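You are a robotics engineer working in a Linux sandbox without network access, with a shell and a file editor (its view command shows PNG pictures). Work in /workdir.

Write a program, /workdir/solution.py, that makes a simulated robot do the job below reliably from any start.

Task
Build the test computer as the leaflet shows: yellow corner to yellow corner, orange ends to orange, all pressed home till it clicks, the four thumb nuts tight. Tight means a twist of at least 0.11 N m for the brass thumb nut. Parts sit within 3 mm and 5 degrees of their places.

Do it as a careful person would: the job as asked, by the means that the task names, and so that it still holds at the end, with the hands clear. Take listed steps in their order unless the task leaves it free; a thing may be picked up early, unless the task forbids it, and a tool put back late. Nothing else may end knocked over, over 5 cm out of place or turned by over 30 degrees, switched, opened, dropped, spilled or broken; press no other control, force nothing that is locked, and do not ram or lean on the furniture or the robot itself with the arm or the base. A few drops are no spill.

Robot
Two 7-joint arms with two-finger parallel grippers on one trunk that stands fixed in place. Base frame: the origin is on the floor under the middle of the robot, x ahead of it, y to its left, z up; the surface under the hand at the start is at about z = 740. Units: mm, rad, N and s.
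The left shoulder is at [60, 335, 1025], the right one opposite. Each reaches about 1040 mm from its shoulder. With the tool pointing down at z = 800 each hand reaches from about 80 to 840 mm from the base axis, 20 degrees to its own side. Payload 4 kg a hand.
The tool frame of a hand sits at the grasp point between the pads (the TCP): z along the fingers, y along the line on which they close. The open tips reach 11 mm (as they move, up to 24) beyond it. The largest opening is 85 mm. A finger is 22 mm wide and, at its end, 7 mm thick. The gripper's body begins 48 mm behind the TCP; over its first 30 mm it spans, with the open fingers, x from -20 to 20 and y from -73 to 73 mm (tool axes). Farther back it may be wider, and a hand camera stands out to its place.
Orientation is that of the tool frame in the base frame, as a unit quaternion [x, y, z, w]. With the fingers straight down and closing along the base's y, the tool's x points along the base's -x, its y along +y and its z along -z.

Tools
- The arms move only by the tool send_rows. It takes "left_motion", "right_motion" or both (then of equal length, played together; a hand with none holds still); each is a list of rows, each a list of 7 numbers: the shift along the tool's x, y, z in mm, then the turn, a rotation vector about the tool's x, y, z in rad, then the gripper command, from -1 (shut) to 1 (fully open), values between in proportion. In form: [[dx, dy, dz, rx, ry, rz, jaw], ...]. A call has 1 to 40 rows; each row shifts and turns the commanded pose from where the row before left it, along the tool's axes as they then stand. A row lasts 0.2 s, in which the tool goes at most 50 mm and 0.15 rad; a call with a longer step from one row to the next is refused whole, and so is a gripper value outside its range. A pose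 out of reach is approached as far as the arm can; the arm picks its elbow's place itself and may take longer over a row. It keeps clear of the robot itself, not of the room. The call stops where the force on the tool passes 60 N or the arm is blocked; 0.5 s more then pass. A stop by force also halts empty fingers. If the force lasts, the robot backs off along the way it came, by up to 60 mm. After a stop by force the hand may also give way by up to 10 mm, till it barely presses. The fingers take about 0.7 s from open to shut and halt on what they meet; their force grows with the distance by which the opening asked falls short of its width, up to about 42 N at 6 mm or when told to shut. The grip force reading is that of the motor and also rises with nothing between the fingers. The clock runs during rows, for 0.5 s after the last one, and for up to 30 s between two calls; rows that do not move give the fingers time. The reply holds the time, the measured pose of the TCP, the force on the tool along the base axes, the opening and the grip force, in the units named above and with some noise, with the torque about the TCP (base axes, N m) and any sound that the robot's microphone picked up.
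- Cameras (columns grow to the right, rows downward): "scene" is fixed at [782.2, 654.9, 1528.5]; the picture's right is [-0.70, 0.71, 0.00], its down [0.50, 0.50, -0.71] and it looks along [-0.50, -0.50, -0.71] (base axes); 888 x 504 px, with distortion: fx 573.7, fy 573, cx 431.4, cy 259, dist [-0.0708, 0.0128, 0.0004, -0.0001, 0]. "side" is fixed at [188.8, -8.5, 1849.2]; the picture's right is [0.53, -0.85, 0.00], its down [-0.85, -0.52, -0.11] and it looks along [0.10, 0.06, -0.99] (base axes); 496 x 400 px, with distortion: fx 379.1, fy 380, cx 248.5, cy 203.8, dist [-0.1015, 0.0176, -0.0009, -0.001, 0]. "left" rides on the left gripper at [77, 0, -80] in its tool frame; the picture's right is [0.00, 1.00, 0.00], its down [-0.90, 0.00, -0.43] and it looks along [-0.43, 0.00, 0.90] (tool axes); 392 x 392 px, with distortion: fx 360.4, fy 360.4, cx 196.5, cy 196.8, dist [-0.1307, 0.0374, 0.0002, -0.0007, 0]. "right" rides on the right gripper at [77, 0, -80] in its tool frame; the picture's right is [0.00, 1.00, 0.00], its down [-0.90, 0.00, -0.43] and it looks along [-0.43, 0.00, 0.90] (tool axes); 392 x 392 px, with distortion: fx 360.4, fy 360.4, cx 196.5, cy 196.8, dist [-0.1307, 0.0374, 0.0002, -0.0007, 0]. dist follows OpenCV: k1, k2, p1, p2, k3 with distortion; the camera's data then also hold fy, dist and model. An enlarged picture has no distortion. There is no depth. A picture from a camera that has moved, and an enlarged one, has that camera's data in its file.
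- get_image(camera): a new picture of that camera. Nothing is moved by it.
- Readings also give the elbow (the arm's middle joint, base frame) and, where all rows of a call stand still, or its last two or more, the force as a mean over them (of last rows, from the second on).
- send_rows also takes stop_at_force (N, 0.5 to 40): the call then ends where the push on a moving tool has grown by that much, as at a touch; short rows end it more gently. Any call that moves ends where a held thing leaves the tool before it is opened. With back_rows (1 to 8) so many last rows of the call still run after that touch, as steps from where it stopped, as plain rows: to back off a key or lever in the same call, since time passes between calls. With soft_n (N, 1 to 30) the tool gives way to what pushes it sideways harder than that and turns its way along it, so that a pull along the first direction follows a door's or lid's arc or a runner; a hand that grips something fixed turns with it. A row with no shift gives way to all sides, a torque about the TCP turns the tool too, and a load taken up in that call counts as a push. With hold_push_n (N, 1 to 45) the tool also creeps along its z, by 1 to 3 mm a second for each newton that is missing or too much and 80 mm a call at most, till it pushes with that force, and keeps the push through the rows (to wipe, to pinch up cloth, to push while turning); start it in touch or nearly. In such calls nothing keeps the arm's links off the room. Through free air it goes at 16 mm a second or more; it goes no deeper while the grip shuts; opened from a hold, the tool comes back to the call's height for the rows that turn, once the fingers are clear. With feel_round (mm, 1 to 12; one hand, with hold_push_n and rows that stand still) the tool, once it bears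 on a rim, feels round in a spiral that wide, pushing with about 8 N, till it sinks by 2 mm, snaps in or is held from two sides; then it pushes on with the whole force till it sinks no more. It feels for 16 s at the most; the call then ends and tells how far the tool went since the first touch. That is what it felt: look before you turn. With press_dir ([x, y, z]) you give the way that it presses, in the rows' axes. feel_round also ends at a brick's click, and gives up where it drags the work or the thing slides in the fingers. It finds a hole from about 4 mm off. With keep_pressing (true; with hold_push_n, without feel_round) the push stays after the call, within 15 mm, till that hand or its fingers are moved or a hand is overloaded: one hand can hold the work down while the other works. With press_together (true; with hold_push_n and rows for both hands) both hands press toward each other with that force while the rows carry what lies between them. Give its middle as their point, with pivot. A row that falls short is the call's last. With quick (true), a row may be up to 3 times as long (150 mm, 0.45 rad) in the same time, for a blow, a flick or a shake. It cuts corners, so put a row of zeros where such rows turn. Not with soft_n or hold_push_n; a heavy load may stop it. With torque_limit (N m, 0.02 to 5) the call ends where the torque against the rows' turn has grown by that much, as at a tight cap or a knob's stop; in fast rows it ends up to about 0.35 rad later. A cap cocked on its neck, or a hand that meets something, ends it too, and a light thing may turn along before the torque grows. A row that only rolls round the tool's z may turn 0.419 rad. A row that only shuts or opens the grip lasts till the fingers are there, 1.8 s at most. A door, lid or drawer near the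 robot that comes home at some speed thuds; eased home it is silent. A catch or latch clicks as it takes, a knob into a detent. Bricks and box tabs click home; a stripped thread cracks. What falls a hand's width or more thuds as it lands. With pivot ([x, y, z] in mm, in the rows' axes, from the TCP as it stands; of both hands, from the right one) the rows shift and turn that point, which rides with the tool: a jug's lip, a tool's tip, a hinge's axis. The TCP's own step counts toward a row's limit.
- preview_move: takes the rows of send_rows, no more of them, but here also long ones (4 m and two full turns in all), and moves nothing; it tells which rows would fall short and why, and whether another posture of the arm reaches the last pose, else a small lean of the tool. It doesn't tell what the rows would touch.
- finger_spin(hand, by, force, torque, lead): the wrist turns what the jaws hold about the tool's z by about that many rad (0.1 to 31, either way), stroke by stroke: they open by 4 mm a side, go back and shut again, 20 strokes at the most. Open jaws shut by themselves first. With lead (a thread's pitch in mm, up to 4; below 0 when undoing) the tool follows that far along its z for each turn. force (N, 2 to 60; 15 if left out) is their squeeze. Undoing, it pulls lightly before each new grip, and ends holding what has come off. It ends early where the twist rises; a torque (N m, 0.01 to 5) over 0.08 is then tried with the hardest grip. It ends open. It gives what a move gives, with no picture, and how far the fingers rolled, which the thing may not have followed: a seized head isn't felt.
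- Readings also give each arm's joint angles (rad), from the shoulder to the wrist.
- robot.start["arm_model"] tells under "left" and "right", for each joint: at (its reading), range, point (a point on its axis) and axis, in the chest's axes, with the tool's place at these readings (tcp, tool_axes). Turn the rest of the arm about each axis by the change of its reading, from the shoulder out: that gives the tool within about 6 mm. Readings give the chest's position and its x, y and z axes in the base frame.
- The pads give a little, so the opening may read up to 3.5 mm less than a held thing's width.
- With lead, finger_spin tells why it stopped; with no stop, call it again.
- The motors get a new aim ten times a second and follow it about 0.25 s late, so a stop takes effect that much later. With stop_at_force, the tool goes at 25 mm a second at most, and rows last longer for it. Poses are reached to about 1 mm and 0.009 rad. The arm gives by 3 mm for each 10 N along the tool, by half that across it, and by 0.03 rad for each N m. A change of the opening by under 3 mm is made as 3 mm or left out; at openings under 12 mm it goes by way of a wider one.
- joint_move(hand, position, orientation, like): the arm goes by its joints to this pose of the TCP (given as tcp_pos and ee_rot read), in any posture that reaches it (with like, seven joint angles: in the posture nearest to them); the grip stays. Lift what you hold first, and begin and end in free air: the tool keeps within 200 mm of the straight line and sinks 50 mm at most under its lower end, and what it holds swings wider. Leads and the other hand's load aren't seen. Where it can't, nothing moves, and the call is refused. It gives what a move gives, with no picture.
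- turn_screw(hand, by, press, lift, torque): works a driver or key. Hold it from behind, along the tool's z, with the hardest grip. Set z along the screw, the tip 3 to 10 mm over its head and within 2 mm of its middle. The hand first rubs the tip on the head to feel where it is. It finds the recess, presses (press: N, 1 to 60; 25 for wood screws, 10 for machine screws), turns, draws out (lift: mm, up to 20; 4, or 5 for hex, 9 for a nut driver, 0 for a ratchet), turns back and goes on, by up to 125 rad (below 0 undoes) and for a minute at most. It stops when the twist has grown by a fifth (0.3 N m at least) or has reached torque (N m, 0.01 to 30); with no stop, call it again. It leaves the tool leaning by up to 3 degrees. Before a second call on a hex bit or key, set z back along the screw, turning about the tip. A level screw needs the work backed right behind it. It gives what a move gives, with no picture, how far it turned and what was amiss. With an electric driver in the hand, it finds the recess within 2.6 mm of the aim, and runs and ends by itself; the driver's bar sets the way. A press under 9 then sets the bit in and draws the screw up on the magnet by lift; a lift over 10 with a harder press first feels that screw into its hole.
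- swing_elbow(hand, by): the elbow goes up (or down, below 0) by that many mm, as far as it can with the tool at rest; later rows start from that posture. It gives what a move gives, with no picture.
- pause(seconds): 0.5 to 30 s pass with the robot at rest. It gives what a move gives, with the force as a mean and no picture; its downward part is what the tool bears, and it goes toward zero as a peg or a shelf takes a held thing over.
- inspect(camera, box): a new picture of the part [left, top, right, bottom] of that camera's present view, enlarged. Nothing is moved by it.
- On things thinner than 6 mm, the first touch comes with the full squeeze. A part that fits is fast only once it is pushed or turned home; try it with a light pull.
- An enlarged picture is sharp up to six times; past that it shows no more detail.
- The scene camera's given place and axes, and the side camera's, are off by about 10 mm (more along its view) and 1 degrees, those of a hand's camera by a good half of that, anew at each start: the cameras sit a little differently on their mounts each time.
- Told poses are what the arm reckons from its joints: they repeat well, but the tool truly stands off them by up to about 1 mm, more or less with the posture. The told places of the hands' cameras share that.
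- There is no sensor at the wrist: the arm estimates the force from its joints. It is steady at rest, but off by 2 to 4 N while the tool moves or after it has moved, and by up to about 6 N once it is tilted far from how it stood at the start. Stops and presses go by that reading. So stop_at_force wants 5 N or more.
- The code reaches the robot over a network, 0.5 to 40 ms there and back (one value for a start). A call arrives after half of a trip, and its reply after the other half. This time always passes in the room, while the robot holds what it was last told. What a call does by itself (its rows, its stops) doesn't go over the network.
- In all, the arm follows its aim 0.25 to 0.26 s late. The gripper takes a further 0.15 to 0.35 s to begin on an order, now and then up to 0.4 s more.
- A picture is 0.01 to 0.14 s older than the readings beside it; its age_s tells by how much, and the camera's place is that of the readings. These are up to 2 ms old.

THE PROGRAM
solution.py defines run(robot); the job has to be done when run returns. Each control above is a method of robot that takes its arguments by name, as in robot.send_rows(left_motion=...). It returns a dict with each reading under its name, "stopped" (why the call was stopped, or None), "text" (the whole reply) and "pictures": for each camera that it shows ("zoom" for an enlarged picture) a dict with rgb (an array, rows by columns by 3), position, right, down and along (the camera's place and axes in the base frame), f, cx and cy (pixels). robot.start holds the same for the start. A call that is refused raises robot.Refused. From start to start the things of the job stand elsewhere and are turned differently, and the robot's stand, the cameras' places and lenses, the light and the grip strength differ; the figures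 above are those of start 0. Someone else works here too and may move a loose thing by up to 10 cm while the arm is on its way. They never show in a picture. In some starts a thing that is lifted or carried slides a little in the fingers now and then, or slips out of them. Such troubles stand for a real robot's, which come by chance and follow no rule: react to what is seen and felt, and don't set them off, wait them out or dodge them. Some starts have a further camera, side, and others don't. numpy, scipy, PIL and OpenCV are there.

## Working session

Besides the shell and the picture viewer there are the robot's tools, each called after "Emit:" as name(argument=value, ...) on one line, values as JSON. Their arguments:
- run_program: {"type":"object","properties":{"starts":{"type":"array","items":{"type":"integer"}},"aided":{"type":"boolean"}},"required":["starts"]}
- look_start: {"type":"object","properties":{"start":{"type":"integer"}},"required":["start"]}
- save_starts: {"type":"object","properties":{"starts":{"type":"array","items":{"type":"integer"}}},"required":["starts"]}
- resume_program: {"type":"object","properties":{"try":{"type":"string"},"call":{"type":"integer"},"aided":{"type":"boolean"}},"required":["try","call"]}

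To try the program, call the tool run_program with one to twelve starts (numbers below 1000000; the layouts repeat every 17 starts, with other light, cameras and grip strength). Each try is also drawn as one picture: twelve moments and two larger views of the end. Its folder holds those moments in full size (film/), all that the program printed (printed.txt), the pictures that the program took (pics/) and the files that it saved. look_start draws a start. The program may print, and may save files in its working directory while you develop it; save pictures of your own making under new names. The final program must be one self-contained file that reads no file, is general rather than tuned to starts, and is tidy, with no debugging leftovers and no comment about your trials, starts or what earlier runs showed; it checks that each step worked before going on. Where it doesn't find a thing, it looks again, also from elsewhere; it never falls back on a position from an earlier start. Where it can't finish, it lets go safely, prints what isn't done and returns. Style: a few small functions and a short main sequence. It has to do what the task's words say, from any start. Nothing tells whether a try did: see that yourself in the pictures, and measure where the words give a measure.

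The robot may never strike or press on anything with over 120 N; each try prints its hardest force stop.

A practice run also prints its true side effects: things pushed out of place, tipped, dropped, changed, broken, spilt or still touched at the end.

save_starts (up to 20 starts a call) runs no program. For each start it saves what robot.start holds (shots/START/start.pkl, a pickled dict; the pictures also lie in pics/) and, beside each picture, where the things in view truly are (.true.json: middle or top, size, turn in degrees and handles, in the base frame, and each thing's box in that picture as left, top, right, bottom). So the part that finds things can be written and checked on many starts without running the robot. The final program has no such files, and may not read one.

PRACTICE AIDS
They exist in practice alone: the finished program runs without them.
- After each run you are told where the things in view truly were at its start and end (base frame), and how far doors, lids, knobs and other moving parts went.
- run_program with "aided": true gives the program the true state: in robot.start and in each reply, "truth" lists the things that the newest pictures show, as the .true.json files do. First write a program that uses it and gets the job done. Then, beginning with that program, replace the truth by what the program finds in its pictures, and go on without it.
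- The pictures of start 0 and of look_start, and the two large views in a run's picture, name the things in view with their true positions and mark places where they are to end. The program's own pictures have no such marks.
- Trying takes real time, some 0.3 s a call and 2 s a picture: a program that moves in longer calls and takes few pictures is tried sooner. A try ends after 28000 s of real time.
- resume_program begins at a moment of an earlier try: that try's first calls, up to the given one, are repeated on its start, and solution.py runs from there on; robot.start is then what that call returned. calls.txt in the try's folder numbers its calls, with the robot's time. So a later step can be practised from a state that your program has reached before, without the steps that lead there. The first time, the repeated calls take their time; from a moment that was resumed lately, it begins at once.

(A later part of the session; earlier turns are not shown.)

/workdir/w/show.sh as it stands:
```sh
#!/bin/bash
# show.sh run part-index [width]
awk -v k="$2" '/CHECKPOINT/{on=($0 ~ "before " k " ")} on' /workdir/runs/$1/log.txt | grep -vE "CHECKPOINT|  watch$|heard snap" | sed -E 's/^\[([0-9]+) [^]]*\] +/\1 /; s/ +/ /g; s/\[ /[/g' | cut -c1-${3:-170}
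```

```bash
cd /workdir; cat w/src/a_geometry.py w/src/b_models.py
```

```text
import collections
import contextlib
import functools
import itertools
import re

import cv2
import numpy as np
from scipy.spatial.transform import Rotation


class Trouble(Exception):
    """A step did not come out as it should."""


# ---------------------------------------------------------------- poses (4 x 4 matrices, mm)

def shift(x=0.0, y=0.0, z=0.0):
    T = np.eye(4)
    T[:3, 3] = x, y, z
    return T


def twist(v):
    """The pose with shift v[:3] and rotation vector v[3:]."""
    T = shift(*v[:3])
    T[:3, :3] = cv2.Rodrigues(np.array(v[3:6], float))[0]
    return T


def untwist(T):
    return np.r_[T[:3, 3], Rotation.from_matrix(T[:3, :3]).as_rotvec()]


def turn(axis, degrees):
    return twist(np.radians(degrees) * np.eye(6)[3 + "xyz".index(axis)])


def inv(T):
    back = np.eye(4)
    back[:3, :3] = T[:3, :3].T
    back[:3, 3] = -T[:3, 3] @ T[:3, :3]
    return back


def carry(T, points):
    return np.asarray(points, float) @ T[:3, :3].T + T[:3, 3]


def apart(A, B):
    """Distance (mm) and angle (degrees) between two poses."""
    v = untwist(inv(A) @ B)
    return np.linalg.norm(v[:3]), np.degrees(np.linalg.norm(v[3:]))


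def unit(v):
    return v / np.maximum(np.linalg.norm(v, axis=-1, keepdims=True), 1e-9)


def slant(T):
    """Degrees between a tool's or camera's z and straight down."""
    return np.degrees(np.arccos(np.clip(-T[2, 2], -1, 1)))


SAME, DOWN = np.eye(4), turn("y", 180)


# ---------------------------------------------------------------- solids made of boxes and upright rods

def box(x, y, z):
    """A box; each extent is a (from, to) pair, or a width centred on zero."""
    lo, hi = np.array([e if isinstance(e, tuple) else (-e / 2, e / 2) for e in (x, y, z)], float).T
    return np.r_[(lo + hi) / 2, np.abs(hi - lo) / 2, 0]


def block(x, y, dx, dy, z):
    return box((x - dx / 2, x + dx / 2), (y - dy / 2, y + dy / 2), z)


def rod(x, y, diameter, z):
    return np.r_[block(x, y, diameter, diameter, z)[:6], 1]


CORNERS = np.array(list(itertools.product((-1, 1), repeat=3)), float)


class Solid:
    """Pieces fill space and may be listed under their colour, where flat ones are only paint; marks only add edges."""

    def __init__(self, pieces=(), marks=(), spacing=1.0, **painted):
        self.pieces = np.array([piece for piece in itertools.chain(pieces, *painted.values()) if piece[3:6].all()])
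        self.drawn, self.spacing, self.painted = np.array([*self.pieces, *marks]), spacing, painted
        self.corners = (self.pieces[:, None, :3] + CORNERS * self.pieces[:, None, 3:6]).reshape(-1, 3)
        self.middle = (self.corners.min(0) + self.corners.max(0)) / 2
        self.radius = np.linalg.norm(self.corners - self.middle, axis=1).max()
        self.body = self.pieces[:, 3:6].prod(1).argmax()

    def edges(self):
        """Rows of piece number, place in the piece (-1..1), direction, and side for a rod's flank."""
        rows = []
        for k, piece in enumerate(self.drawn):
            half = piece[3:6]
            ends = [(-1, 1) if h else (1,) for h in half]
            if piece[6]:
                rim = np.pi * self.spread(np.pi * half[0])
                rows += [(k, np.cos(a), np.sin(a), z, -np.sin(a), np.cos(a), 0, 0) for z in ends[2] for a in rim]
                rows += [(k, 0, 0, z, 0, 0, 1, side) for side in (-1, 1) for z in self.spread(half[2])]
                continue
            for axis in range(3):
                places = itertools.product(*[self.spread(half[i]) if i == axis else ends[i] for i in range(3)])
                rows += [(k, *place, *np.eye(3)[axis], 0) for place in places]
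        return np.array(rows)

    def patches(self):
        """Points spread over the painted faces, as many for each colour, and the names of their colours."""
        chance, points = np.random.default_rng(0), []
        for pieces in map(np.array, self.painted.values()):
            areas = (pieces[:, [4, 5, 3]] * pieces[:, [5, 3, 4]]).ravel()
            for face in chance.choice(len(areas), 150, p=areas / areas.sum()):
                piece, place = pieces[face // 3], chance.uniform(-0.75, 0.75, 3)
                if piece[6] and face % 3 < 2:
                    place[:2] = unit(place[:2])
                else:
                    place[face % 3] = np.sign(place[face % 3])
                points.append(piece[:3] + piece[3:6] * place)
        return np.reshape(points, (-1, 3)), np.repeat(list(self.painted), 150)

    def paint(self, colour):
        """Points on the faces of that colour, or with no colour the corners."""
        return self.patches[0][self.patches[1] == colour] if colour else self.corners

    def spread(self, half):
        n = round(2 * half / self.spacing)
        return (np.arange(n) + 0.5) * 2 / max(n, 1) - 1

    def edge_points(self, rows, eye):
        """Where these edge rows lie as seen from the eye, or from each of several eyes."""
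        piece = self.drawn[rows[:, 0].astype(int)]
        way = eye[..., None, :2] - piece[:, :2]
        flank = np.arccos(np.minimum(1, piece[:, 3] / (np.linalg.norm(way, axis=-1) + 1e-6)))
        a = np.arctan2(way[..., 1], way[..., 0]) + rows[:, 7] * flank
        return piece[:, :3] + piece[:, 3:6] * (rows[:, 1:4] + np.stack([np.cos(a), np.sin(a), 0 * a], -1) * np.abs(rows[:, 7:]))

    def hides(self, points, eye, grow=-0.03):
        """Which points have a piece between them and the eye."""
        points, way = (np.moveaxis(a, -1, 0).astype(np.float32) for a in (points, eye - points + 1e-5))
        hidden = np.zeros(points.shape[1:], bool)
        for piece in self.pieces.astype(np.float32):
            start, half = [p - c for p, c in zip(points, piece)], piece[3:6] + np.float32(grow)
            spans = [(-s / w, h / np.abs(w)) for s, w, h in zip(start, way, half)]
            if piece[6]:
                a = way[0] ** 2 + way[1] ** 2
                square = half[0] ** 2 * a - (start[0] * way[1] - start[1] * way[0]) ** 2
                spans[:2] = [(-(start[0] * way[0] + start[1] * way[1]) / a, np.sign(square) * np.sqrt(np.abs(square)) / a)]
            enter = functools.reduce(np.maximum, [mid - reach for mid, reach in spans], 0)
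            hidden |= enter < functools.reduce(np.minimum, [mid + reach for mid, reach in spans], 1)
        return hidden

    def at(self, T):
        """The pieces as rows of middle, half sizes and axes, in the frame that T leads to."""
        return np.c_[carry(T, self.pieces[:, :3]), self.pieces[:, 3:6], np.tile(T[:3, :3].T.ravel(), (len(self.pieces), 1))]


def gaps(first, second, moves=np.zeros((1, 3))):
    """The least gap, up to 40 mm, between two sets of boxes, for each shift of the first set (separating axes)."""
    between = second[None, :, :3] - first[:, None, :3] - moves.mean(0)
    moves = moves - moves.mean(0)
    size = np.linalg.norm(first[:, 3:6], axis=1)[:, None] + np.linalg.norm(second[:, 3:6], axis=1)
    i, j = np.nonzero(np.linalg.norm(between, axis=2) - size < 40 + np.abs(moves).max())
    A, B = first[i, 6:].reshape(-1, 3, 3), second[j, 6:].reshape(-1, 3, 3)
    axes = unit(np.concatenate([A, B, np.cross(A[:, :, None], B[:, None] + 1e-5).reshape(-1, 9, 3)], axis=1))
    spans = np.abs(axes @ A.transpose(0, 2, 1)) @ first[i, 3:6, None] + np.abs(axes @ B.transpose(0, 2, 1)) @ second[j, 3:6, None]
    along, sway = axes @ between[i, j, :, None], np.abs(axes) @ np.abs(moves).max(0)[:, None]
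    near = (np.abs(along) - spans - sway).max(axis=(1, 2), initial=-np.inf) <= (np.abs(along) - spans + sway).max(axis=1).min(initial=40)
    return (np.abs(along[near] - axes[near] @ moves.T) - spans[near]).max(axis=1).min(axis=0, initial=40)


# ---------------------------------------------------------------- the gripper, in the tool's frame

def tip_reach(opening):
    return np.sqrt(57.49 ** 2 - (opening / 2 - 5.6) ** 2) - 33


@functools.cache
def fingers(narrow, wide):
    """The room that the fingers take between two openings."""
    near, far, pieces = tip_reach(wide), tip_reach(narrow), [box(40, 138, (-100, -58)), box(30, 60, (-70, -46))]
    for s in (-1, 1):
        inner, outer = s * narrow / 2, s * wide / 2
        pieces += [box(22, (inner, outer + s * 6.5), (near - 38, far - 3)), box(16, (inner, outer + s * 6.5), (far - 3, far)),
                   box(15, (inner, outer + s * 11), (near - 38, far - 6.5)), box(15, (inner, outer + s * 13.2), (near - 38, far - 9.5)),
                   *(box(width, (inner, s * (wide / 2 + 32 + max(37 - wide / 2, 0) * share)), (-70, far - back))
                     for width, back, share in ((30, 38, 0.15), (38, 54, 0.45), (38, 68, 0.75)))]
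    return Solid(pieces)


WRIST = Solid([box(78, 80, (-150, -95)), box((-58, 0), 50, (-122, -82)),
               box((0, 102), 34, (-130, -81)), box(96, 110, (-310, -140)), box((0, 85), 92, (-170, -132))])
SIGHT, SIGHT_PLACE = Solid([box(14, 18, (-130, -28))]), shift(z=20) @ turn("y", -37)
PALM = Solid([box(30, 60, (-70, -36))])
PAD_AXES = turn("x", 90)
OPEN_PADS = Solid([piece for s in (-1, 1) for piece in (
    box(22, (-26.5, 6), (s * 42.6, s * 44.1)), box(22, (-26.5, 6), (s * 44.1, s * 49.1)),
    box(12, (5.9, 11), (s * 42.6, s * 49.1)), *(rod(x, 6, 10, (s * 42.6, s * 49.1)) for x in (-6, 6)))], spacing=0.5)


# ---------------------------------------------------------------- the bench, in the frame of the seated board

TABLE, MAT, TABLE_EDGE = -38.2, -27.2, -200
STUDS = [(52, -96), (86, 96), (-86, 96), (-86, -68)]
POST = (81.1, -116.1)
PLATE = Solid([box((-107.6, 127.6), (-146.6, 122.6), (-21.6, -13.6)), rod(*POST, 10.6, (-13.6, 79.3)), rod(*POST, 3.7, (79.3, 87.5)),
               *(rod(*stud, 8.4, (-13.6, -1.6)) for stud in STUDS), *(rod(*stud, 3.8, (-1.6, 8.2)) for stud in STUDS)],
              [block(0, y, 121, 41, (-13.6, -13.6)) for y in (-60, 0, 60)], 1.5)
STUD = Solid([rod(0, 0, 3.8, (0, 8.2))], [rod(0, 0, 1.7, (10.4, 10.4))], 0.25)
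HOLDERS = Solid([block(x, y, dx, dy, (MAT, MAT + height)) for x, y, dx, dy, height in (
    (-58.2, -207.1, 26, 26, 13.6), (-62.2, -289.1, 48, 48, 15), (-62.2, -372.1, 20, 20, 8.6), (-128.2, -207.1, 18, 36, 9),
    (-128.2, -262.1, 19, 27.5, 10), (-128.2, -317.1, 18, 25.5, 10), (-128.2, -372.1, 20, 27.5, 13), (54.8, -227.1, 44, 44, 8),
    (54.8, -295.1, 95, 40.5, 12), (44.3, -353.1, 148, 20, 14), (44.3, -401.1, 148, 20, 14), (147.5, -274.2, 17, 96, 9.5),
    (59.8, 202.9, 152, 25, 14), (59.8, 332.9, 152, 25, 14), *((-100, y, 4, 4, 3) for y in (183, 236, 291, 347)))])
FLOORING = Solid([box((TABLE_EDGE, 700), 2000, (-100, TABLE)), box((-159.5, 178.5), (-422, 396.5), (TABLE, MAT))])
KIT = Solid(PLATE.pieces[1:], PLATE.drawn[len(PLATE.pieces):], 4, pink=HOLDERS.pieces, teal=FLOORING.pieces[1:], pale=PLATE.pieces[:1])
FURNITURE = Solid([box((-140, 300), (-730, -488), (TABLE, 17)), box((-140, 300), (-730, -515), (TABLE, 30)), box((-170, 330), (425, 750), (TABLE, 50)),
                   box((-200, 900), (-900, -735), (TABLE, 900)), box((-600, -208), 2000, (-100, -10))])
LEAFLET = Solid([box((0, 297), 420, (-1, 0))], [], 3)
LEAFLET_STAND, LEAFLET_STRIP = (Solid([box((0, 330), width, (-100, 4))]) for width in (432, 720))
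UNSEEN = Solid([box((200, 1200), 3000, (700, 900))])
TRUNK = Solid([rod(60, 335, 110, (700, 1080)), rod(60, -335, 110, (700, 1080)), rod(0, 0, 90, (700, 1700))])


# ---------------------------------------------------------------- the parts, each upright with the end that goes in at z = 0

class Grip:
    """A bearing of the tool to a pair of faces, in the part's frame, with the width between them and how little it is liked."""

    def __init__(self, solid, pose, width, face, rolls, cost):
        self.solid, self.pose, self.width, self.face, self.rolls, self.cost = solid, pose, width, face, rolls, cost

    def shifts(self):
        """The shifts along the faces that give the pads a hold, what each costs, and how a push on the part would lever it round."""
        points, area = self.face
        (x, _, z), tip = carry(inv(self.pose), points).T, tip_reach(self.width)
        depths = z.min() - tip + np.linspace(2, min(np.ptp(z) + 8, 32), 24)
        moves = np.array(list(itertools.product(np.linspace(-1, 1, 13) * (x.max() + 7), [0], depths)))
        outward = np.hypot(np.maximum(np.abs(x - moves[:, :1]) - 6, 0), np.maximum(z - moves[:, 2:] - tip + 5, 0))
        hold = np.clip((4.3 - outward) / 2.3, 1e-6, 1)
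        contact, share = area * hold.mean(1), hold / hold.sum(1, keepdims=True)
        costs = 40 / contact + 6 * np.maximum(14 - contact, 0) + np.hypot(share @ x, share @ z) / 8
        levers = np.cross(share @ points, self.pose[:3, 1])[:, 2] ** 2 / (share @ (x ** 2 + z ** 2) - (share @ x) ** 2 - (share @ z) ** 2 + 4)
        gripper = np.vstack([solid.at(self.pose) for solid in (fingers(self.width + 1, self.width + 10), PALM, WRIST)])
        own = self.solid.at(SAME)
        own[:, 3:5] *= 1 - 0.3 * self.solid.pieces[:, 6:]
        fair = (contact > 5) & (gaps(gripper, own, moves @ self.pose[:3, :3].T) > 0.4)
        return moves[fair], costs[fair], levers[fair]


def grips(solid, piece, across, cost=0):
    """Grips all round a piece of the solid that close across z or across a bearing in degrees."""
    base = shift(*piece[:3]) @ (turn("x", 90) if across == "z" else turn("z", across - 90)) @ DOWN
    half = piece[3:6] * (0, 1, 1) if piece[6] else np.abs(piece[3:6] @ base[:3, :3])
    grid = np.array(list(itertools.product(np.linspace(-0.93, 0.93, 14), [0], np.linspace(-0.93, 0.93, 14))))
    face = carry(base, grid * half), np.maximum(2 * half[::2], 4).prod()
    return [Grip(solid, base @ turn("y", lean) @ turn("z", flip), round(2 * half[1], 1), face, piece[6], cost)
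            for lean in range(0, 360, 10) for flip in (0, 180)]


def presses(z, opening=0, step=30):
    """Tool poses with the fingertips on a part's top, each with its opening."""
    return [(shift(z=z + tip_reach(opening)) @ turn("z", bearing) @ DOWN, opening) for bearing in range(0, 360, step)]


TRIAL, NUDGE, PUSH = 19, 23, 30  # forces that show whether a part gives way, and that press a small or a stiff one home


class Part:
    """Seat is its place on the board, travel how far it slides in, home where its holder keeps it; with presses it clicks in."""

    def __init__(self, name, solid, holds, seat, travel, home=None, turns=(0, 180), presses=(), force=PUSH):
        self.name, self.solid, self.travel, self.turns, self.presses, self.force = name, solid, travel, turns, presses, force
        self.seat, self.home = shift(*seat), home and shift(*home)
        self.pose, self.last, self.seated, self.large = None, None, False, solid.radius > 50
        self.grips = [grip for hold in holds for grip in grips(solid, *hold)]

    def tire_of(self, used):
        """Make the grips from that side less liked, so that further attempts come to differ."""
        for grip in self.grips:
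            grip.cost += 1.2 * (grip.pose[:3, 2] @ used.pose[:3, 2] > 0.96)

    def lose(self):
        self.last, self.pose = self.last if self.pose is None else self.pose, None


ROUND = range(0, 360, 30)
NUT_REST = 4.7  # the height over its seat at which a nut comes to rest on its stud
BOARD = Solid(
    [block(-35.5, -92.6, 114.5, 23.4, (0, 32.5)), block(-34.2, -68.1, 84.5, 16.1, (0, 20.3)),
     block(-22, -5, 50.1, 50.1, (0, 3)), block(-84, 20, 9.6, 17.1, (0, 9.6)), block(47, -25, 8.7, 17.1, (0, 6.6)),
     block(40, -62, 6.4, 25, (0, 5.9)), block(47, 15, 18.1, 16.1, (0, 4)), block(72, -14.5, 7.8, 89.2, (0, 11)),
     block(83, 66, 7.7, 15.1, (0, 6.6)), block(-16, 97, 52.2, 10.2, (0, 12.5)), block(-27, -51.5, 78, 8, (0, 5)),
     *(rod(x, -5, 11.1, (0, 8)) for x in (-62, 18)), *(rod(47, y, 8.5, (0, 4)) for y in (1, 29)),
     *(block(-7, y, 144, 6.7, (0, 7)) for y in (54, 63.5, 73, 82.5)), *(rod(x, -42, 6, (0, 7)) for x in range(-62, 9, 10))],
    [block(-22, -5, 36.2, 36.2, (3.1, 3.1)), block(-22, -5, 16, 12, (3.1, 3.1)), *(rod(*stud, 4.6, (0, 0)) for stud in STUDS)], 1.2,
    green=[box(190, 210, (-1.6, 0))])
NUT = Solid([], [rod(0, 0, 4.4, (14, 14))], 0.4, gold=[rod(0, 0, 15, (5, 14)), rod(0, 0, 9.5, (0, 5))])
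PROCESSOR = Solid([], [], 0.6, gold=[block(-12.5, 12.5, 5, 5, (5, 5))], green=[box(40, 40, (0, 1.3))], pale=[box(31.7, 31.7, (1.3, 5))])
FRAME = Solid([box(56.8, 56.8, (0, 6.8))], [box(34.7, 34.7, (6.8, 6.8))], 0.8,
              red=[piece for s in (-23, 23) for z in (0, 6.8) for piece in (block(s, 0, 10, 56, (z, z)), block(0, s, 56, 10, (z, z)))])
HEAT_SINK = Solid([rod(0, y, 3.4, (0, 4)) for y in (-14, 14)], [], 0.8,
                  blue=[box(26, 36, (4, 7)), *(block(x, 0, 1.6, 36, (7, 18)) for x in np.linspace(-12.2, 12.2, 7))])
WIRELESS = Solid([], [], 0.5, gold=[box(1.0, 19.6, (0, 5.9))], pale=[box(8.3, 29.7, (5.9, 33.4))])
SECURITY = Solid([box(3, 11.6, (0, 6.5))], [], 0.4, red=[box(5.6, 15.4, (6.5, 27.7))])
BEEPER = Solid([], [rod(0, 0, 2.6, (23.7, 23.7))], 0.4, black=[rod(0, 0, 11.8, (14, 23.5)), box(5.1, 11, (6.1, 14)), box(2.5, 10, (0, 6.1))])
BOOT_STICK = Solid([], [], 0.5, gold=[box(7.5, 16.4, (9.4, 46.7))], pale=[box(4.4, 12, (0, 9.4))])
MEMORY = Solid([], [], 1.0, orange=[box((-66.5, -50), 6, (6, 35))], pale=[box((-50, 66.3), 6, (6, 35))], gold=[box(129, 1.3, (0, 6))])
COOLER = Solid(
    [box(84, 40.2, (37.5, 107.9)), box(92, 13.4, (15, 17)), *(rod(x, y, 5.9, (20, 109.6)) for x in (-28, 28) for y in (-12, 12)),
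     *(piece for x in (-40, 40) for piece in (rod(x, 0, 4.2, (0.5, 15)), rod(x, 0, 8.6, (17, 23))))], [], 1.2,
    orange=[box(34, 34, (5.9, 14))],
    black=[box(88, (20, 48.7), (29, 32)), *(piece for s in (-1, 1) for piece in (block(s * 42.8, 34.3, 2.4, 28.8, (32, 68)), block(s * 38.6, 47.5, 10.8, 2.4, (32, 68))))])
FAN = Solid([box(79.6, 25, (0, 79.6))], [], 1.0, orange=[box(32.2, 20, (79.6, 81.4))])
CARD = Solid([box((-1.6, 18.4), (-88.6, -87.6), (1.5, 77.2)), box((-1.6, 18.4), (-109.2, -87.6), (76.2, 77.2))], [rod(9.1, -101.6, 5.7, (77.2, 77.2))], 1.2,
             gold=[box(1.6, 80, (0, 8))], blue=[box(1.6, (-88.6, 60.5), (8, 66.5))], black=[box((0.8, 16.3), (-71.1, 51.1), (14.9, 65))])


def kit_parts():
    """The parts in the leaflet's order, each with the pieces by which it may be held and the ways across them."""
    def nut(x, y, z):
        holds = [(rod(0, 0, 16, (5, 14)), a) for a in range(0, 180, 15)] + [(box(6.6, 6.6, (0, 14)), "z")]
        return Part("thumb nut", NUT, holds, (x, y, z), 9, turns=ROUND)

    def memory(y, home):
        holds = [(box(110, 6, (20, 35)), 90), *((block(x, 0, 30, 1.3, (0, 35)), "z") for x in (-45, 0, 45))]
        return Part("memory module", MEMORY, holds, (-4.6, y, 1.5), 6, (44.8, home, MAT), (0,), presses(35))

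    def module(name, solid, seat, travel, home, force=NUDGE):
        plug, body = sorted(solid.pieces, key=lambda piece: piece[2])
        top = body[2] + body[5]
        upper = box(*2 * body[3:5], (top - 18, top))
        holds = [(upper, 0), (upper, 90, 1), (box(*2 * plug[3:5], (0, top)), "z", 1)]
        return Part(name, solid, holds, seat, travel, home, presses=presses(top), force=force)

    fins, rim = box(84, 40.2, (74, 107.9)), box(79.6, 25, (56, 79.6))
    return [
        Part("mainboard", BOARD, [(block(-20, -92.6, 30, 23.4, (19, 32.5)), 90)], (0, 0, 0), 10, (59.8, 267.9, -11.6), (0,)),
        *(nut(*stud, 0) for stud in STUDS[:3]),
        Part("processor", PROCESSOR, [(piece, a, cost) for piece, cost in zip(PROCESSOR.pieces, (4, 0)) for a in (0, 90)],
             (-22, -5, 3), 3, (-58.2, -207.1, -13.6), (0,)),
        Part("socket frame", FRAME, [(FRAME.pieces[0], a) for a in (0, 90)], (-22, -5, 0.5), 5, (-62.2, -289.1, -17.2),
             (0, 90, 180, 270), presses(6.8, 39, 90)),
        Part("chipset heat sink", HEAT_SINK, [(box(26, 36, (4, 18)), a, cost) for a, cost in ((0, 0), (90, 0.5), ("z", 2))],
             (47, 15, 0), 4, (-62.2, -372.1, -22.6), presses=presses(18)),
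        module("wireless module", WIRELESS, (40, -62, 0.3), 6, (-128.2, -207.1, -23.2)),
        module("security module", SECURITY, (47, -25, 0.5), 6, (-128.2, -262.1, -23.2)),
        Part("beeper module", BEEPER, [(BEEPER.pieces[0], a) for a in range(0, 180, 15)] + [(box(2.5, 10, (0, 23.5)), "z", 1)]
             + [(BEEPER.pieces[1], a, 2) for a in (0, 90)], (83, 66, 0.5), 6, (-128.2, -317.1, -23.2), presses=presses(23.5), force=NUDGE),
        module("boot stick", BOOT_STICK, (-84, 20, 0.5), 9, (-128.2, -372.1, -23.2), PUSH),
        memory(63.8, -353.1), memory(83.2, -401.1),
        Part("tower cooler", COOLER, [(fins, 90), (fins, 0)], (-22, -5, 2.4), 6, (54.8, -227.1, -25.2), (0,), presses(108)),
        Part("cooler fan", FAN, [(rim, 0), (rim, 90)], (-22, 28.3, 33.8), 80, (54.8, -295.1, MAT), presses=presses(81.4)),
        Part("video card", CARD, [(box((-0.8, 16.3), (-65, 35), (45, 65)), 0), *((block(0, y, 1.6, 24, (0, 66.5)), "z") for y in (-28, 28)),
                                  *((block(10, y, 12, 30, (14.9, 65)), "z") for y in (-55, 35))],
             (72.4, -14.5, 2), 9, (147.5, -274.2, MAT), (0,), presses(66.5)),
        nut(*POST, 79.3)]
```

```bash
cd /workdir; cat w/src/g_plan.py w/src/z_main.py
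```

```text
# ---------------------------------------------------------------- choosing grips

Move = collections.namedtuple("Move", "cost hand grip place opening goal release")
Way = collections.namedtuple("Way", "cost moves ready")


def access(T, moves, width, obstacles):
    """For each shift of the tool from T: what the tightness round a thing of that width costs, and the best opening."""
    def gap(solid, place=SAME):
        return gaps(solid.at(T @ place), obstacles, moves @ T[:3, :3].T)

    behind = np.minimum(gap(WRIST), gap(WRIST, shift(z=-45))) - 6
    openings = np.clip(width + np.array([14, 9, 5]), 12, 85)
    spare = np.array([np.minimum(behind, gap(fingers(width, opening))) if behind.max() > 0.5 else behind for opening in openings])
    costs = np.where(spare > 0.5, 2 / np.maximum(spare, 0.5) + 12 / (openings - width)[:, None], np.inf)
    hidden = gap(SIGHT, shift(z=-15) @ SIGHT_PLACE) < 0
    return costs.min(0) + 3 * hidden + max(slant(T @ SIGHT_PLACE) - 45, 0) / 15, openings[costs.argmin(0)]


def steady_attitudes(solid):
    """Those of the solid's square attitudes in which it stays put on a flat top."""
    weights = solid.pieces[:, 3:6].prod(1)
    for R in (SAME, turn("x", 90), turn("x", -90), turn("y", 90), turn("y", -90)):
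        corners = carry(R, solid.corners - weights @ solid.pieces[:, :3] / weights.sum())
        feet = corners[corners[:, 2] < corners[:, 2].min() + 1]
        if min(*-feet[:, :2].min(0), *feet[:, :2].max(0)) > -0.2 * feet[0, 2]:
            yield R


def cheapest(options, count):
    return min(itertools.islice(options, count), key=lambda option: option.cost, default=None)


class Planner:
    """Ways to bring one part to its place: at once, after laying it down anew, or by passing it to the other hand."""

    def __init__(self, bench, part, *extra):
        self.bench, self.part, self.goals = bench, part, bench.goals(part)
        self.obstacles, self.known = np.vstack([bench.obstacles(part), *extra]), {}

    def access(self, pose, grip):
        key = grip, pose.tobytes()
            self.known[key] = access(pose @ grip.pose, grip.shifts[0], grip.width, self.obstacles)

    def moves(self, start, goals, care=20):
        """Moves with one grip from start to one of the goals, the less leaning ones first."""
        options = [(grip.cost + (lean / 40) ** 2 + (slant(goal @ grip.pose) / care) ** 2, grip, goal)
                   for grip in self.part.grips if (lean := slant(start @ grip.pose)) < 66 for goal in goals if slant(goal @ grip.pose) < 71]
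        for cost, grip, goal in sorted(options, key=lambda option: option[0]):
            if not len(grip.shifts[0]) or np.isinf(self.access(start, grip)[0]).all():
                continue
            (taking, openings), (leaving, releases) = self.access(start, grip), self.access(goal, grip)
            costs = cost + grip.shifts[1] + taking + leaving + bool(self.part.presses) * grip.shifts[2] * (40 / care) ** 2
            k = costs.argmin()
            place = grip.pose @ shift(*grip.shifts[0][k])
            for hand in self.bench.hands if np.isfinite(costs[k]) else ():
                postures = [posture(hand, pose @ place, self.obstacles) for pose in (start, goal)]
                if all(q is not None for q in postures):
                    yield Move(costs[k] + effort(hand, *postures) / 6, hand, grip, place, openings[k], goal, releases[k])

    def rests(self, like):
        """Poses on free parts of the mat, steady or in the attitude of the given pose."""
        solid, frame = self.part.solid, self.bench.frame
        clutter = np.vstack([other.at(T) for other, T in self.bench.things(self.part) if other is not FLOORING])
        spots = np.array(list(itertools.product(range(-120, 140, 20), range(-380, 380, 20), [MAT]))) @ frame[:3, :3].T
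        free = gaps(Solid([box(2 * solid.radius + 20, 2 * solid.radius + 20, (0, 60))]).at(frame), clutter, spots)
        free += 40 * (free > 0) - np.linalg.norm(frame[:3, 3] + spots - like[:3, 3], axis=1) / 20
        for _ in range(4):
            spot = spots[free.argmax()]
            free[np.linalg.norm(spots - spot, axis=1) < 130] -= 99
            for yaw, R in itertools.product(range(0, 360, 45), [shift(*-like[:3, 3]) @ like, *steady_attitudes(solid)]):
                T = turn("z", yaw) @ R @ shift(*-solid.middle)
                yield shift(*frame[:3, 3] + spot) @ shift(z=0.5 - carry(T, solid.corners)[:, 2].min()) @ T

    def lay_downs(self, start):
        return filter(None, (cheapest(self.moves(start, [rest], 40), 4) for rest in self.rests(start)))

    def meeting(self, *moves):
        """A pose of the part in which both hands reach their grips with their arms clear of each other; or None."""
        poses = shift(self.bench.frame[0, 3] + 30, 0, 880) @ attitudes(360)[::5] @ shift(*-self.part.solid.middle)
        strain = sum((((poses @ move.place @ shift(z=-310))[:, :3, 3] - move.hand.arm.shoulder - (330, 0, 150)) ** 2).sum(1) for move in moves)
        for pose in (shift(z=rise) @ poses[k] for rise in (0, 110) for k in np.argsort(strain)[:80]):
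            if all(clearance(pose @ move.place, self.obstacles, bare(0, 85)) > 15 for move in moves):
                postures = [posture(move.hand, pose @ move.place, self.obstacles) for move in moves]
                if all(q is not None for q in postures) and gaps(*(move.hand.arm.limbs(q) for move, q in zip(moves, postures))) > 30:
                    return pose
        return None

    def directly(self, start):
        return (Way(move.cost, [move], True) for move in self.moves(start, self.goals))

    def by_regrip(self, start):
        for first in self.lay_downs(start):
            if then := cheapest(self.directly(first.goal), 4):
                yield Way(first.cost + then.cost, [first], False)

    def by_handover(self, start):
        for first, goal in itertools.product(itertools.islice(self.moves(start, [start], 90), 40), self.goals[:2]):
            release = min(first.grip.width + 12, 85)
            giver = np.vstack([solid.at(goal @ first.place @ shift(z=-back)) for solid, _ in bare(first.grip.width, release) for back in (0, 25, 50)])
            giver[:, 3:6] += 2.5
            second = cheapest((move for move in Planner(self.bench, self.part, giver).moves(goal, [goal]) if move.hand is not first.hand), 4)
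            meeting = second and self.meeting(first, second)
            if meeting is not None:
                yield Way(first.cost + second.cost, [first._replace(goal=meeting, release=release), second], True)

    def by_trial(self, start):
        """Lay the part down more upright or more in the open; the fingers may turn it as they close."""
        middle = shift(*carry(start, self.part.solid.middle))
        for degrees in (0, -15, 15, -30, 30):
            skew = inv(start) @ middle @ turn("z", degrees) @ inv(middle) @ start
            for move in self.lay_downs(start @ skew):
                yield Way(move.cost + 60 + abs(degrees) - 10 * move.goal[2, 2], [move._replace(place=skew @ move.place, goal=move.goal @ inv(skew))], False)

    def shove(self, pieces, way):
        """A hand and a pose from which its closed fingertips can push the part's pieces along the way; or None."""
        body, (tips, _), (wrist, _) = pieces[self.part.solid.body], *bare(0, 0)
        behind = np.outer(np.arange(-50, 0), unit(way[-1]))
        for lean, rise, bearing, roll in itertools.product((0, 20, 35), (0, 2), ROUND, (0, 90)):
            T = shift(*body[:3] + (0, 0, rise + lean / 8)) @ turn("z", bearing) @ turn("x", lean) @ turn("z", roll) @ DOWN @ shift(z=-tip_reach(0))
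            T = shift(*behind[(gaps(tips.at(T), pieces, behind) < 1.5).argmax() - 1]) @ T
            if gaps(tips.at(T), self.obstacles, way).min() > 0.5 and gaps(wrist.at(T), self.obstacles, way).min() > 7:
                for hand in self.bench.hands:
                    if all(posture(hand, P, self.obstacles) is not None for P in (T, shift(*way[-1]) @ T)):
                        return hand, T
        return None

    def by_nudge(self, start):
        """Push the part out of a tight spot, along what it lies on."""
        pieces, slim = self.part.solid.at(start), self.part.solid.at(start)
        slim[:, 3:6] = np.maximum(slim[:, 3:6] - 2.5, 0.1)
        foot = Solid([box(1, 1, (carry(start, self.part.solid.corners)[:, 2].min() - 6, start[2, 3]))]).at(shift(*carry(start, self.part.solid.middle)[:2]))
        for length, bearing in itertools.product((12, 25, 45, 75), range(0, 360, 15)):
            way = carry(turn("z", bearing), np.linspace(0, (length, 0, 0), 12))
            goal, spare = shift(*way[-1]) @ start, gaps(slim, self.obstacles, way)
            if spare.min() > min(spare[0], 0) - 0.1 and gaps(foot, self.obstacles, 1.2 * way).max() < 0 and (shove := self.shove(pieces, way)):
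                then = cheapest(self.moves(goal, [goal], 90), 2)
                yield Way(70 + (then.cost + length / 10 if then else 99 - length / 10), [Move(0, shove[0], None, inv(start) @ shove[1], 0, goal, 0)], False)

    def plan(self):
        """The moves to make next, and whether they end over the part's place."""
        ways = []
        for options, count, enough in ((self.directly, 24, 26), (self.by_regrip, 12, 45), (self.by_handover, 6, 70),
                                       (self.by_trial, 24, 85), (self.by_nudge, None, np.inf)):
            ways += itertools.islice(options(self.part.pose), count)
            if ways and cheapest(ways, None).cost < enough:
                return cheapest(ways, None)[1:]
        raise Trouble(f"no way was found to get hold of the {self.part.name}")


# ---------------------------------------------------------------- the job

def find(bench, part):
    for _ in range(3):
        with contextlib.suppress(Trouble):
            watch(bench)
            locate(bench, [part])
        if part.pose is not None:
            return
    raise Trouble(f"the {part.name} was not found")


def fetch(bench, part):
    """Get the part into a hand, with a grip that suits its place; gives that hand."""
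    for _ in range(4):
        moves, ready = Planner(bench, part).plan()
        if moves[0].grip is None:
            nudge(bench, part, moves[0])
        else:
            take(bench, part, moves[0])
            if len(moves) > 1:
                hand_over(bench, *moves)
            if ready:
                return moves[-1].hand
            set_down(bench, moves[0].hand, moves[0].goal, moves[0].release)
        find(bench, part)
    raise Trouble(f"the {part.name} does not come to lie well")


def mount(bench, part, anew):
    """Bring the part to its place, if it is not there or is to be taken anew, and make it fast."""
    clicks = bench.link.clicks
    if anew or not bench.in_place(part, part.pose):
        hand = fetch(bench, part)
        clicks = bench.link.clicks
        place(bench, hand)
    if part.solid is NUT:
        tighten(bench, part)
    elif not part.presses or bench.link.clicks == clicks:
        check_seat(bench, part)
        if part.presses:
            press(bench, part)
    part.seated = True


def build_in(bench, part):
    """Mount a part; after a mishap lay it down, look again and start over."""
    remember_board(bench)
    for attempt in range(1, 11):
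        find(bench, part)
        try:
            mount(bench, part, anew=attempt % 2)
        except Trouble as trouble:
            print(f"Attempt {attempt}: {trouble}.")
        if part.seated:
            return
        for hand in bench.hands:
            if hand.part:
                put_away(bench, hand)
        part.lose()
    raise Trouble(f"the {part.name} could not be mounted")


def run(robot):
    bench = Bench(robot)
    try:
        for hand in bench.hands:
            calibrate(hand)
        find_kit(bench)
        find_leaflet(bench)
        take_stock(bench)
        for part in bench.parts:
            build_in(bench, part)
        print("The computer is built.")
    except Trouble as trouble:
        print(f"Stopped: {trouble}. Not mounted: {', '.join(part.name for part in bench.parts if not part.seated)}.")
    for hand in bench.hands:
        with contextlib.suppress(Trouble):
            park(bench, hand)
```

```bash
cd /workdir; cat w/src/h_skills.py
```

```text
# ---------------------------------------------------------------- taking hold and letting go

RESTING, FIXED, UPRIGHT = (5, 5, 0.05, 1, 1, 5), (1, 1, 0.1, 0.1, 0.1, 0.2), (2, 2, 0.05, 0.1, 0.1, 0.1)


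def approach(bench, hand, T, opening):
    hand.set_jaws(min(opening, hand.opening))
    travel(bench, hand, T)
    hand.set_jaws(opening)


def withdraw(hand, opening):
    """Open the fingers and back off along them; a held part stays where it is."""
    part, tool, hand.part = hand.part, hand.tool(), None
    if part:
        part.pose = tool @ hand.held
    hand.set_jaws(opening)
    hand.follow([tool @ shift(z=-12)], stride=6, rest=0)
    hand.follow([tool @ shift(z=-50)], stride=20, rest=2)


def grasp(bench, part, move):
    """Close the hand on the part after a last look at it."""
    hand, grip = move.hand, move.grip
    part.tire_of(grip)
    approach(bench, hand, part.pose @ move.place @ shift(z=-50), move.opening)
    pose, score = refit(bench, hand, part.solid, part.pose, RESTING, 5, [part], hand.tool() if bench.other(hand).part else SAME)
    if score < SEEN:
        raise Trouble(f"the {part.name} is not where it was")
    T = pose @ move.place
    for side in (0, 0.7, -0.7):
        hand.settle(T @ shift(y=side, z=-36))
        blocked = any(hand.feel(T @ shift(y=side), 9, stride) for stride in (3, 1.2)) and apart(hand.tool(), T)[0] > 2
        if not blocked:
            hand.set_jaws(0)
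            break
    if blocked or not -4 < hand.read("width") - grip.width < 3 + 0.04 * grip.width:
        withdraw(hand, move.opening)
        raise Trouble(f"the fingers missed the {part.name}")
    hand.part, hand.move, hand.held = part, move, inv(move.place)
    hand.held[[0, 2], 3] += (inv(hand.tool()) @ T)[[0, 2], 3]


def take(bench, part, move):
    grasp(bench, part, move)
    part.lose()
    hand, T = move.hand, move.hand.tool()
    if not hand.comes_free() or hand.feel(shift(z=part.travel + 8) @ T, 25, 3):
        withdraw(hand, move.opening)
        part.seated = bool(part.presses) and bench.in_place(part, part.last)
        raise Trouble(f"the {part.name} is fast")
    hand.follow([shift(z=part.travel + 40) @ T], stride=24)


def hand_over(bench, first, second):
    giver, part = first.hand, first.hand.part
    travel(bench, giver, first.goal @ inv(giver.held))
    giver.follow([])
    check_hold(bench, giver, True)
    part.pose = giver.tool() @ giver.held
    try:
        grasp(bench, part, second)
        withdraw(giver, first.release)
    finally:
        part.pose = None


def set_down(bench, hand, pose, opening):
    part, T = hand.part, pose @ inv(hand.held)
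    travel(bench, hand, shift(z=25) @ T)
    hand.feel(shift(z=-2) @ T, 7, 2)
    withdraw(hand, opening)
    part.lose()


def nudge(bench, part, move):
    hand, T = move.hand, part.pose @ move.place
    approach(bench, hand, shift(z=30) @ T, 0)
    hand.settle(shift(z=20) @ T)
    if not hand.feel(T, 7, 2):
        hand.feel(move.goal @ move.place, 12, 3)
        part.pose = move.goal
    hand.follow([shift(z=40) @ hand.tool()], stride=10)
    part.lose()


def put_away(bench, hand):
    """Lay the held part back where it was taken, else on a free part of the mat, else on whatever is under it."""
    planner = Planner(bench, hand.part)
    for pose in itertools.chain([shift(z=1) @ hand.part.last], planner.rests(hand.part.last), planner.rests(hand.tool() @ hand.held)):
        T = pose @ inv(hand.held)
        (cost,), (opening,) = access(T, np.zeros((1, 3)), hand.move.grip.width, planner.obstacles)
        if np.isfinite(cost) and posture(hand, T, planner.obstacles) is not None:
            with contextlib.suppress(Trouble):
                set_down(bench, hand, pose, opening)
        if not hand.part:
            return
    with contextlib.suppress(Trouble):
        hand.feel(shift(z=-300) @ hand.tool(), 7, 4)
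        withdraw(hand, hand.move.release)


def check_hold(bench, hand, doubt):
    """Measure how the part sits in the fingers; where that is in doubt, with the other camera as well."""
    part, tool, grip = hand.part, hand.tool(), hand.move.grip
    solid, was = part.solid, tool @ hand.held
    T, score = refit(bench, hand, solid, was, (2, 0.15, 0.05, 0.7, 2, 0.7), 2, [part], tool @ SIGHT_PLACE)
    distance, angle = apart(was @ shift(*solid.middle), T @ shift(*solid.middle))
    if doubt or score < SEEN or distance > 1.5 or angle > 3.7:
        point, radius, pinch = carry(was, solid.middle), solid.radius + 15, tool @ shift(z=tip_reach(grip.width) - 5)
        views = [bench.look(hand, point, radius, part), *survey(bench, point, radius, 2, part, slants=(70, 55, 85, 40))]
        slips = [pinch @ turn("y", degrees) @ inv(pinch) @ was @ turn("z", roll)
                 for degrees in range(-40, 41, 2) for roll in (range(-75, 91, 15) if grip.rolls else [0])]
        guesses = [T, *search(solid, slips, views, (10, 0, 14), solid.radius / 50 + 0.4, 6, tool)]
        loose, axes = (5, 0.15, 5, 0.7, 10, 0.7 + 15 * grip.rolls), tool @ turn("y", np.degrees(np.arctan2(*hand.held[[0, 2], 2])))
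        T, score = max((fit(solid, guess, views, 1.5, loose, 0.3, 16, axes) for guess in guesses), key=lambda found: found[1])
    if score > 0.7 * SEEN:
        hand.held = inv(tool) @ T


# ---------------------------------------------------------------- fitting and pressing home

SPOTS = 1.35 * np.array([(0, 0), (1, 0), (0, -1), (-1, 0), (0, 1), (1, -1), (-1, -1), (-1, 1), (1, 1)])


def aim(bench, hand, doubt):
    """Hover over the held part's place and find that place anew; gives the part's pose there."""
    part, goal = hand.part, bench.goal(hand.part, hand.move.goal)
    for rise, unsure in ((70, True), (0, False))[not doubt:]:
        travel(bench, hand, shift(z=part.travel + 18 + rise) @ goal @ inv(hand.held))
        hand.follow([])
        check_hold(bench, hand, unsure)
    if part.solid is NUT:
        T, score = refit(bench, hand, STUD, goal, UPRIGHT, 2.5 + 2 * doubt, [bench.board, PLATE])
        return shift(z=NUT_REST) @ (T if score > SEEN else goal)
    base = next(other for other in bench.parts if other.solid is (COOLER if part.solid is FAN else BOARD))
    if base is not part:
        T, score = refit(bench, hand, base.solid, base.pose, FIXED, 1.5 + 3 * doubt, [base], focus=(goal[:3, 3], 80))
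        if score > SEEN:
            return T @ inv(base.pose) @ goal
    return goal


def insert(hand, T, firmly):
    """Lower the held part toward T and push on if it gives way; gives its heights over T at the touch and at the end."""
    def offset():
        return hand.tool()[:3, 3] - T[:3, 3]

    part, clicks = hand.part, hand.link.clicks
    hand.feel(shift(z=-8) @ T, 7)
    touch = offset()[2]
    if part.presses:
        hand.push(TRIAL)
        if hand.link.clicks == clicks and (firmly or offset()[2] < max(touch - 0.7, part.travel - 1.5)):
            hand.follow([shift(*offset()[:2] * 0.7) @ hand.tool()])  # eases the sideways load
            hand.push(part.force)
    return touch, offset()[2]


def try_spots(hand, T, doubt):
    """Try the spots round T till the held part goes in, or slides in the fingers; tells whether it went in."""
    part, clicks, rim, hover = hand.part, hand.link.clicks, 0, hand.part.travel + 8
    for spot in SPOTS if doubt else SPOTS[:5]:
        hand.settle(shift(*spot, hover) @ T)
        touch, end = insert(hand, shift(*spot) @ T, doubt)
        if (part.presses and hand.link.clicks > clicks) or abs(touch) < 2.2 or not hand.comes_free():
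            return True
        rim, hover = max(rim, touch), max(rim, touch, part.travel) + 3.5
        hand.follow([shift(*spot, hover) @ T], stride=8)
        if end < rim - 2:
            break
    return False


def place(bench, hand):
    """Bring the held part into its place and let go of it; after a miss it is measured anew."""
    part = hand.part
    for doubt in (part.solid is BEEPER, True, True):
        goal = aim(bench, hand, doubt)
        T = goal @ inv(hand.held)
        if room(hand, T, bench.obstacles(), hand.load(False)) < -1.5:
            raise Trouble(f"the {part.name} has slid too far in the fingers")
        travel(bench, hand, shift(z=part.travel + 14) @ T)
        if try_spots(hand, T, doubt):
            withdraw(hand, hand.move.release)
            part.pose = goal
            return
        hand.follow([shift(z=part.travel + 18) @ T], stride=8)
    raise Trouble(f"the {part.name} does not go into its place")


def press(bench, part):
    """Press the part home with the fingertips, till it clicks."""
    obstacles, clicks = bench.obstacles(part), bench.link.clicks
    poses = [(hand, part.pose @ place, width) for hand in bench.hands for place, width in part.presses]
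    ways = [(effort(hand, q) + (hand is not bench.active), hand, T, width) for hand, T, width in poses
            if clearance(T, obstacles, bare(width, width)) > 1 and (q := posture(hand, T, obstacles)) is not None]
    if not ways:
        raise Trouble(f"no room to press the {part.name}")
    _, hand, T, width = min(ways, key=lambda way: way[0])
    approach(bench, hand, shift(z=25) @ T, width)
    for force in (PUSH, PUSH + 10):
        if bench.link.clicks == clicks:
            hand.settle(shift(z=7) @ T)
            hand.feel(shift(z=-force / 2) @ T, force)
    hand.follow([shift(z=35) @ T], stride=12)
    if bench.link.clicks == clicks:
        raise Trouble(f"the {part.name} did not click")


def check_seat(bench, part):
    confirm(bench, part)
    if part.pose is None or not bench.in_place(part, part.pose):
        raise Trouble(f"the {part.name} is not in its place")


# ---------------------------------------------------------------- tightening

def free_swing(hand, pose, obstacles):
    """The longest run of upright grips that the hand can roll through clockwise round a nut."""
    poses = [pose @ turn("z", -a) @ shift(z=9.7 + tip_reach(16)) @ DOWN for a in range(0, 360, 8)]
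    free = [clearance(T, obstacles, bare(14, 24)) > 2 and posture(hand, T, obstacles) is not None for T in poses]
    runs = [[T for _, T in run] for ok, run in itertools.groupby(zip(free * 2, poses * 2), key=lambda pair: pair[0]) if ok]
    return max(runs, key=len, default=[])[:30]


def run_down(hand, stroke, total):
    """Roll a nut on in strokes, with a grip so light that it slips once the nut bears."""
    n, rows = int(stroke / 0.41) + 1, []
    for opening, sign in ((13.5, 1), (24, -1)):
        rows += [[0, 0, 0, 0, 0, sign * stroke / n * (i > 0), opening / 42.5 - 1] for i in range(n + 1)]
    strokes, batch = int(total / stroke) + 1, 40 // len(rows)
    for done in range(0, strokes, batch):
        if hand.link.act("send_rows", **{f"{hand.side}_motion": rows * min(batch, strokes - done)})["stopped"]:
            raise Trouble("the hand was stopped while it turned a nut")


def tighten(bench, nut):
    seat = shift(*nut.pose[:2, 3], bench.goals(nut)[0][2, 3])
    hand, swing = max(((hand, free_swing(hand, seat, bench.obstacles(nut))) for hand in bench.hands),
                      key=lambda way: len(way[1]) + 4 * (way[0] is bench.active))
    if len(swing) < 4:
        raise Trouble("no room to turn the nut")
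    approach(bench, hand, shift(z=30) @ swing[0], 24)
    pose, score = refit(bench, hand, NUT, nut.pose, UPRIGHT, 3, [nut])
    if score < SEEN:
        raise Trouble("the nut is not on its stud")
    start, stroke = shift(*(pose - seat)[:2, 3]) @ swing[0], np.radians(8 * (len(swing) - 1))
    for total in (44, 8, 8, 16):
        hand.settle(start)
        run_down(hand, stroke, total)
        hand.settle(start)
        tight = "twist" in str(bench.link.act("finger_spin", hand=hand.side, by=min(stroke, 1.2), force=20, torque=0.16, lead=0.7)["stopped"])
        if tight:
            break
    withdraw(hand, 25)
    if not tight:
        raise Trouble("the nut does not come tight")
    nut.pose = seat
```

```bash
cd /workdir; w/show.sh 032_start1018 12 200 | head -120
```

```text
1121 plan memory module [46.5 -400. -27.2] tilt 3 ready slant 3 right cost 6.1 w 6 open 20/15 slant at goal 0
1124 refit grasp MEMORY moved [-0.6 -0.3 0. ] [-0.4 0.3 0. ] score 0.8
1130 grasped memory module width 6.5 of 6.0
1135 heard thud
1135 STOPPED send_rows stopped in row 18 (right hand): the held thing left the tool; the commanded pose is now the measured one
1136 TROUBLE send the memory module has left the fingers
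1142 changes 1118 1142 [(467, 16.0, 127.0)]
1152 recognise memory module None 467 [16. 127.] 3 views 0.54 L 1 [-5.7 54.1 13.2] tilt 28 mid [393.1 29.5 806.5]
1152 plan memory module [-5.7 54.1 13.2] tilt 28 ready slant 28 left cost 8.1 w 6 open 20/15 slant at goal 0
1155 refit grasp MEMORY moved [0.4 -2.1 -0. ] [-0. 0.1 0.2] score 0.53
1163 TROUBLE grasp the fingers missed the memory module
1178 recognise memory module None 0 [-22. 61.] 3 views 0.35 L 1 [-3. 63.7 42.6] tilt 164 mid [395.8 26.1 803.5]
1178 plan memory module [-3. 63.7 42.6] tilt 164 DETOUR slant 16 left cost 125.2 w 6 open 15/20 slant at goal 16
1181 refit grasp MEMORY moved [1.3 1.4 0. ] [-0.7 0. -0.1] score 0.5
1189 TROUBLE grasp the fingers missed the memory module
1204 recognise memory module None 0 [-20. 60.] 3 views 0.28 L 0.6 [-14.9 83.9 13.6] tilt 155 mid [384.8 43.7 775.6]
1204 TROUBLE plan no way was found to get hold of the memory module
1212 changes 1118 1212 [(474, 16.0, 127.0), (107, 106.0, 72.0), (247, 107.0, 56.0), (12, 118.0, 49.0), (6, 113.0, 47.0), (104, 114.0, 31.0), (6, 98.0, 35.0), (41, 103.0, 26.0), (39, 110.0, 11.0), (6, 
1222 recognise memory module None 474 [16. 127.] 3 views 0.31 L 0.6 [-6.9 63. 39.2] tilt 177 mid [392.4 30.9 799.4]
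1222 plan memory module [-6.9 63. 39.2] tilt 177 DETOUR slant 12 left cost 140.0 w 6 open 12/20 slant at goal 12
1226 refit grasp MEMORY moved [1.1 -1.8 -0. ] [0.3 0. -1. ] score 0.47
1235 TROUBLE grasp the fingers missed the memory module
1242 changes 1118 1242 [(475, 15.0, 127.0)]
1252 recognise memory module None 475 [15. 127.] 3 views 0.31 L 0.6 [9.4 93.7 23.6] tilt 136 mid [399.6 52.5 788.7]
1252 plan memory module [9.4 93.7 23.6] tilt 136 ready slant 35 left cost 22.5 w 6 open 20/18 slant at goal 82 right cost 25.2 w 6 open 15/15 slant at goal 20
1255 refit grasp MEMORY moved [0.5 0.1 0. ] [0.1 -0. -0.5] score 0.74
1264 TROUBLE grasp the fingers missed the memory module
1271 changes 1118 1271 [(495, 15.0, 127.0)]
1281 recognise memory module None 495 [15. 127.] 3 views 0.32 L 0.6 [-6. 54.3 3.2] tilt 17 mid [392.9 26.7 797.6]
1281 plan memory module [-6. 54.3 3.2] tilt 17 DETOUR slant 26 right cost 54.1 w 6 open 12/20 slant at goal 26
1285 refit grasp MEMORY moved [0.9 -0.5 0. ] [0. 0.1 -0.1] score 0.88
1294 TROUBLE grasp the fingers missed the memory module
1302 changes 1118 1302 [(480, 15.0, 127.0)]
1313 recognise memory module None 480 [15. 127.] 3 views 0.34 L 1 [-5.2 86.1 24.3] tilt 101 mid [393.3 36.2 798.7]
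1313 plan memory module [-5.2 86.1 24.3] tilt 101 ready slant 11 right cost 4.3 w 35 open 49/47 slant at goal 35 left cost 9.6 w 6 open 15/15 slant at goal 0
1316 refit grasp MEMORY moved [3.1 0.3 0. ] [0.2 0.4 1.5] score 0.43
1325 TROUBLE grasp the fingers missed the memory module
1338 recognise memory module None 0 [-22. 72.] 3 views 0.44 L 1 [-4.7 62.5 42.8] tilt 178 mid [394.1 30.4 803. ]
1338 plan memory module [-4.7 62.5 42.8] tilt 178 DETOUR slant 10 left cost 111.7 w 6 open 12/20 slant at goal 10
1341 refit grasp MEMORY moved [-0.6 2.6 0. ] [0.1 -0. -0.3] score 0.5
1350 TROUBLE grasp the fingers missed the memory module
1365 recognise memory module None 0 [-21. 63.] 3 views 0.42 L 1 [-4.8 61.9 42.7] tilt 178 mid [394. 29.8 803. ]
1365 plan memory module [-4.8 61.9 42.7] tilt 178 DETOUR slant 10 left cost 113.5 w 6 open 12/20 slant at goal 10
1368 refit grasp MEMORY moved [-0.8 3.1 0. ] [0.2 -0. -0.1] score 0.47
1377 TROUBLE grasp the fingers missed the memory module
1377 TROUBLE build_in the memory module could not be mounted
1378 END MB 265
```

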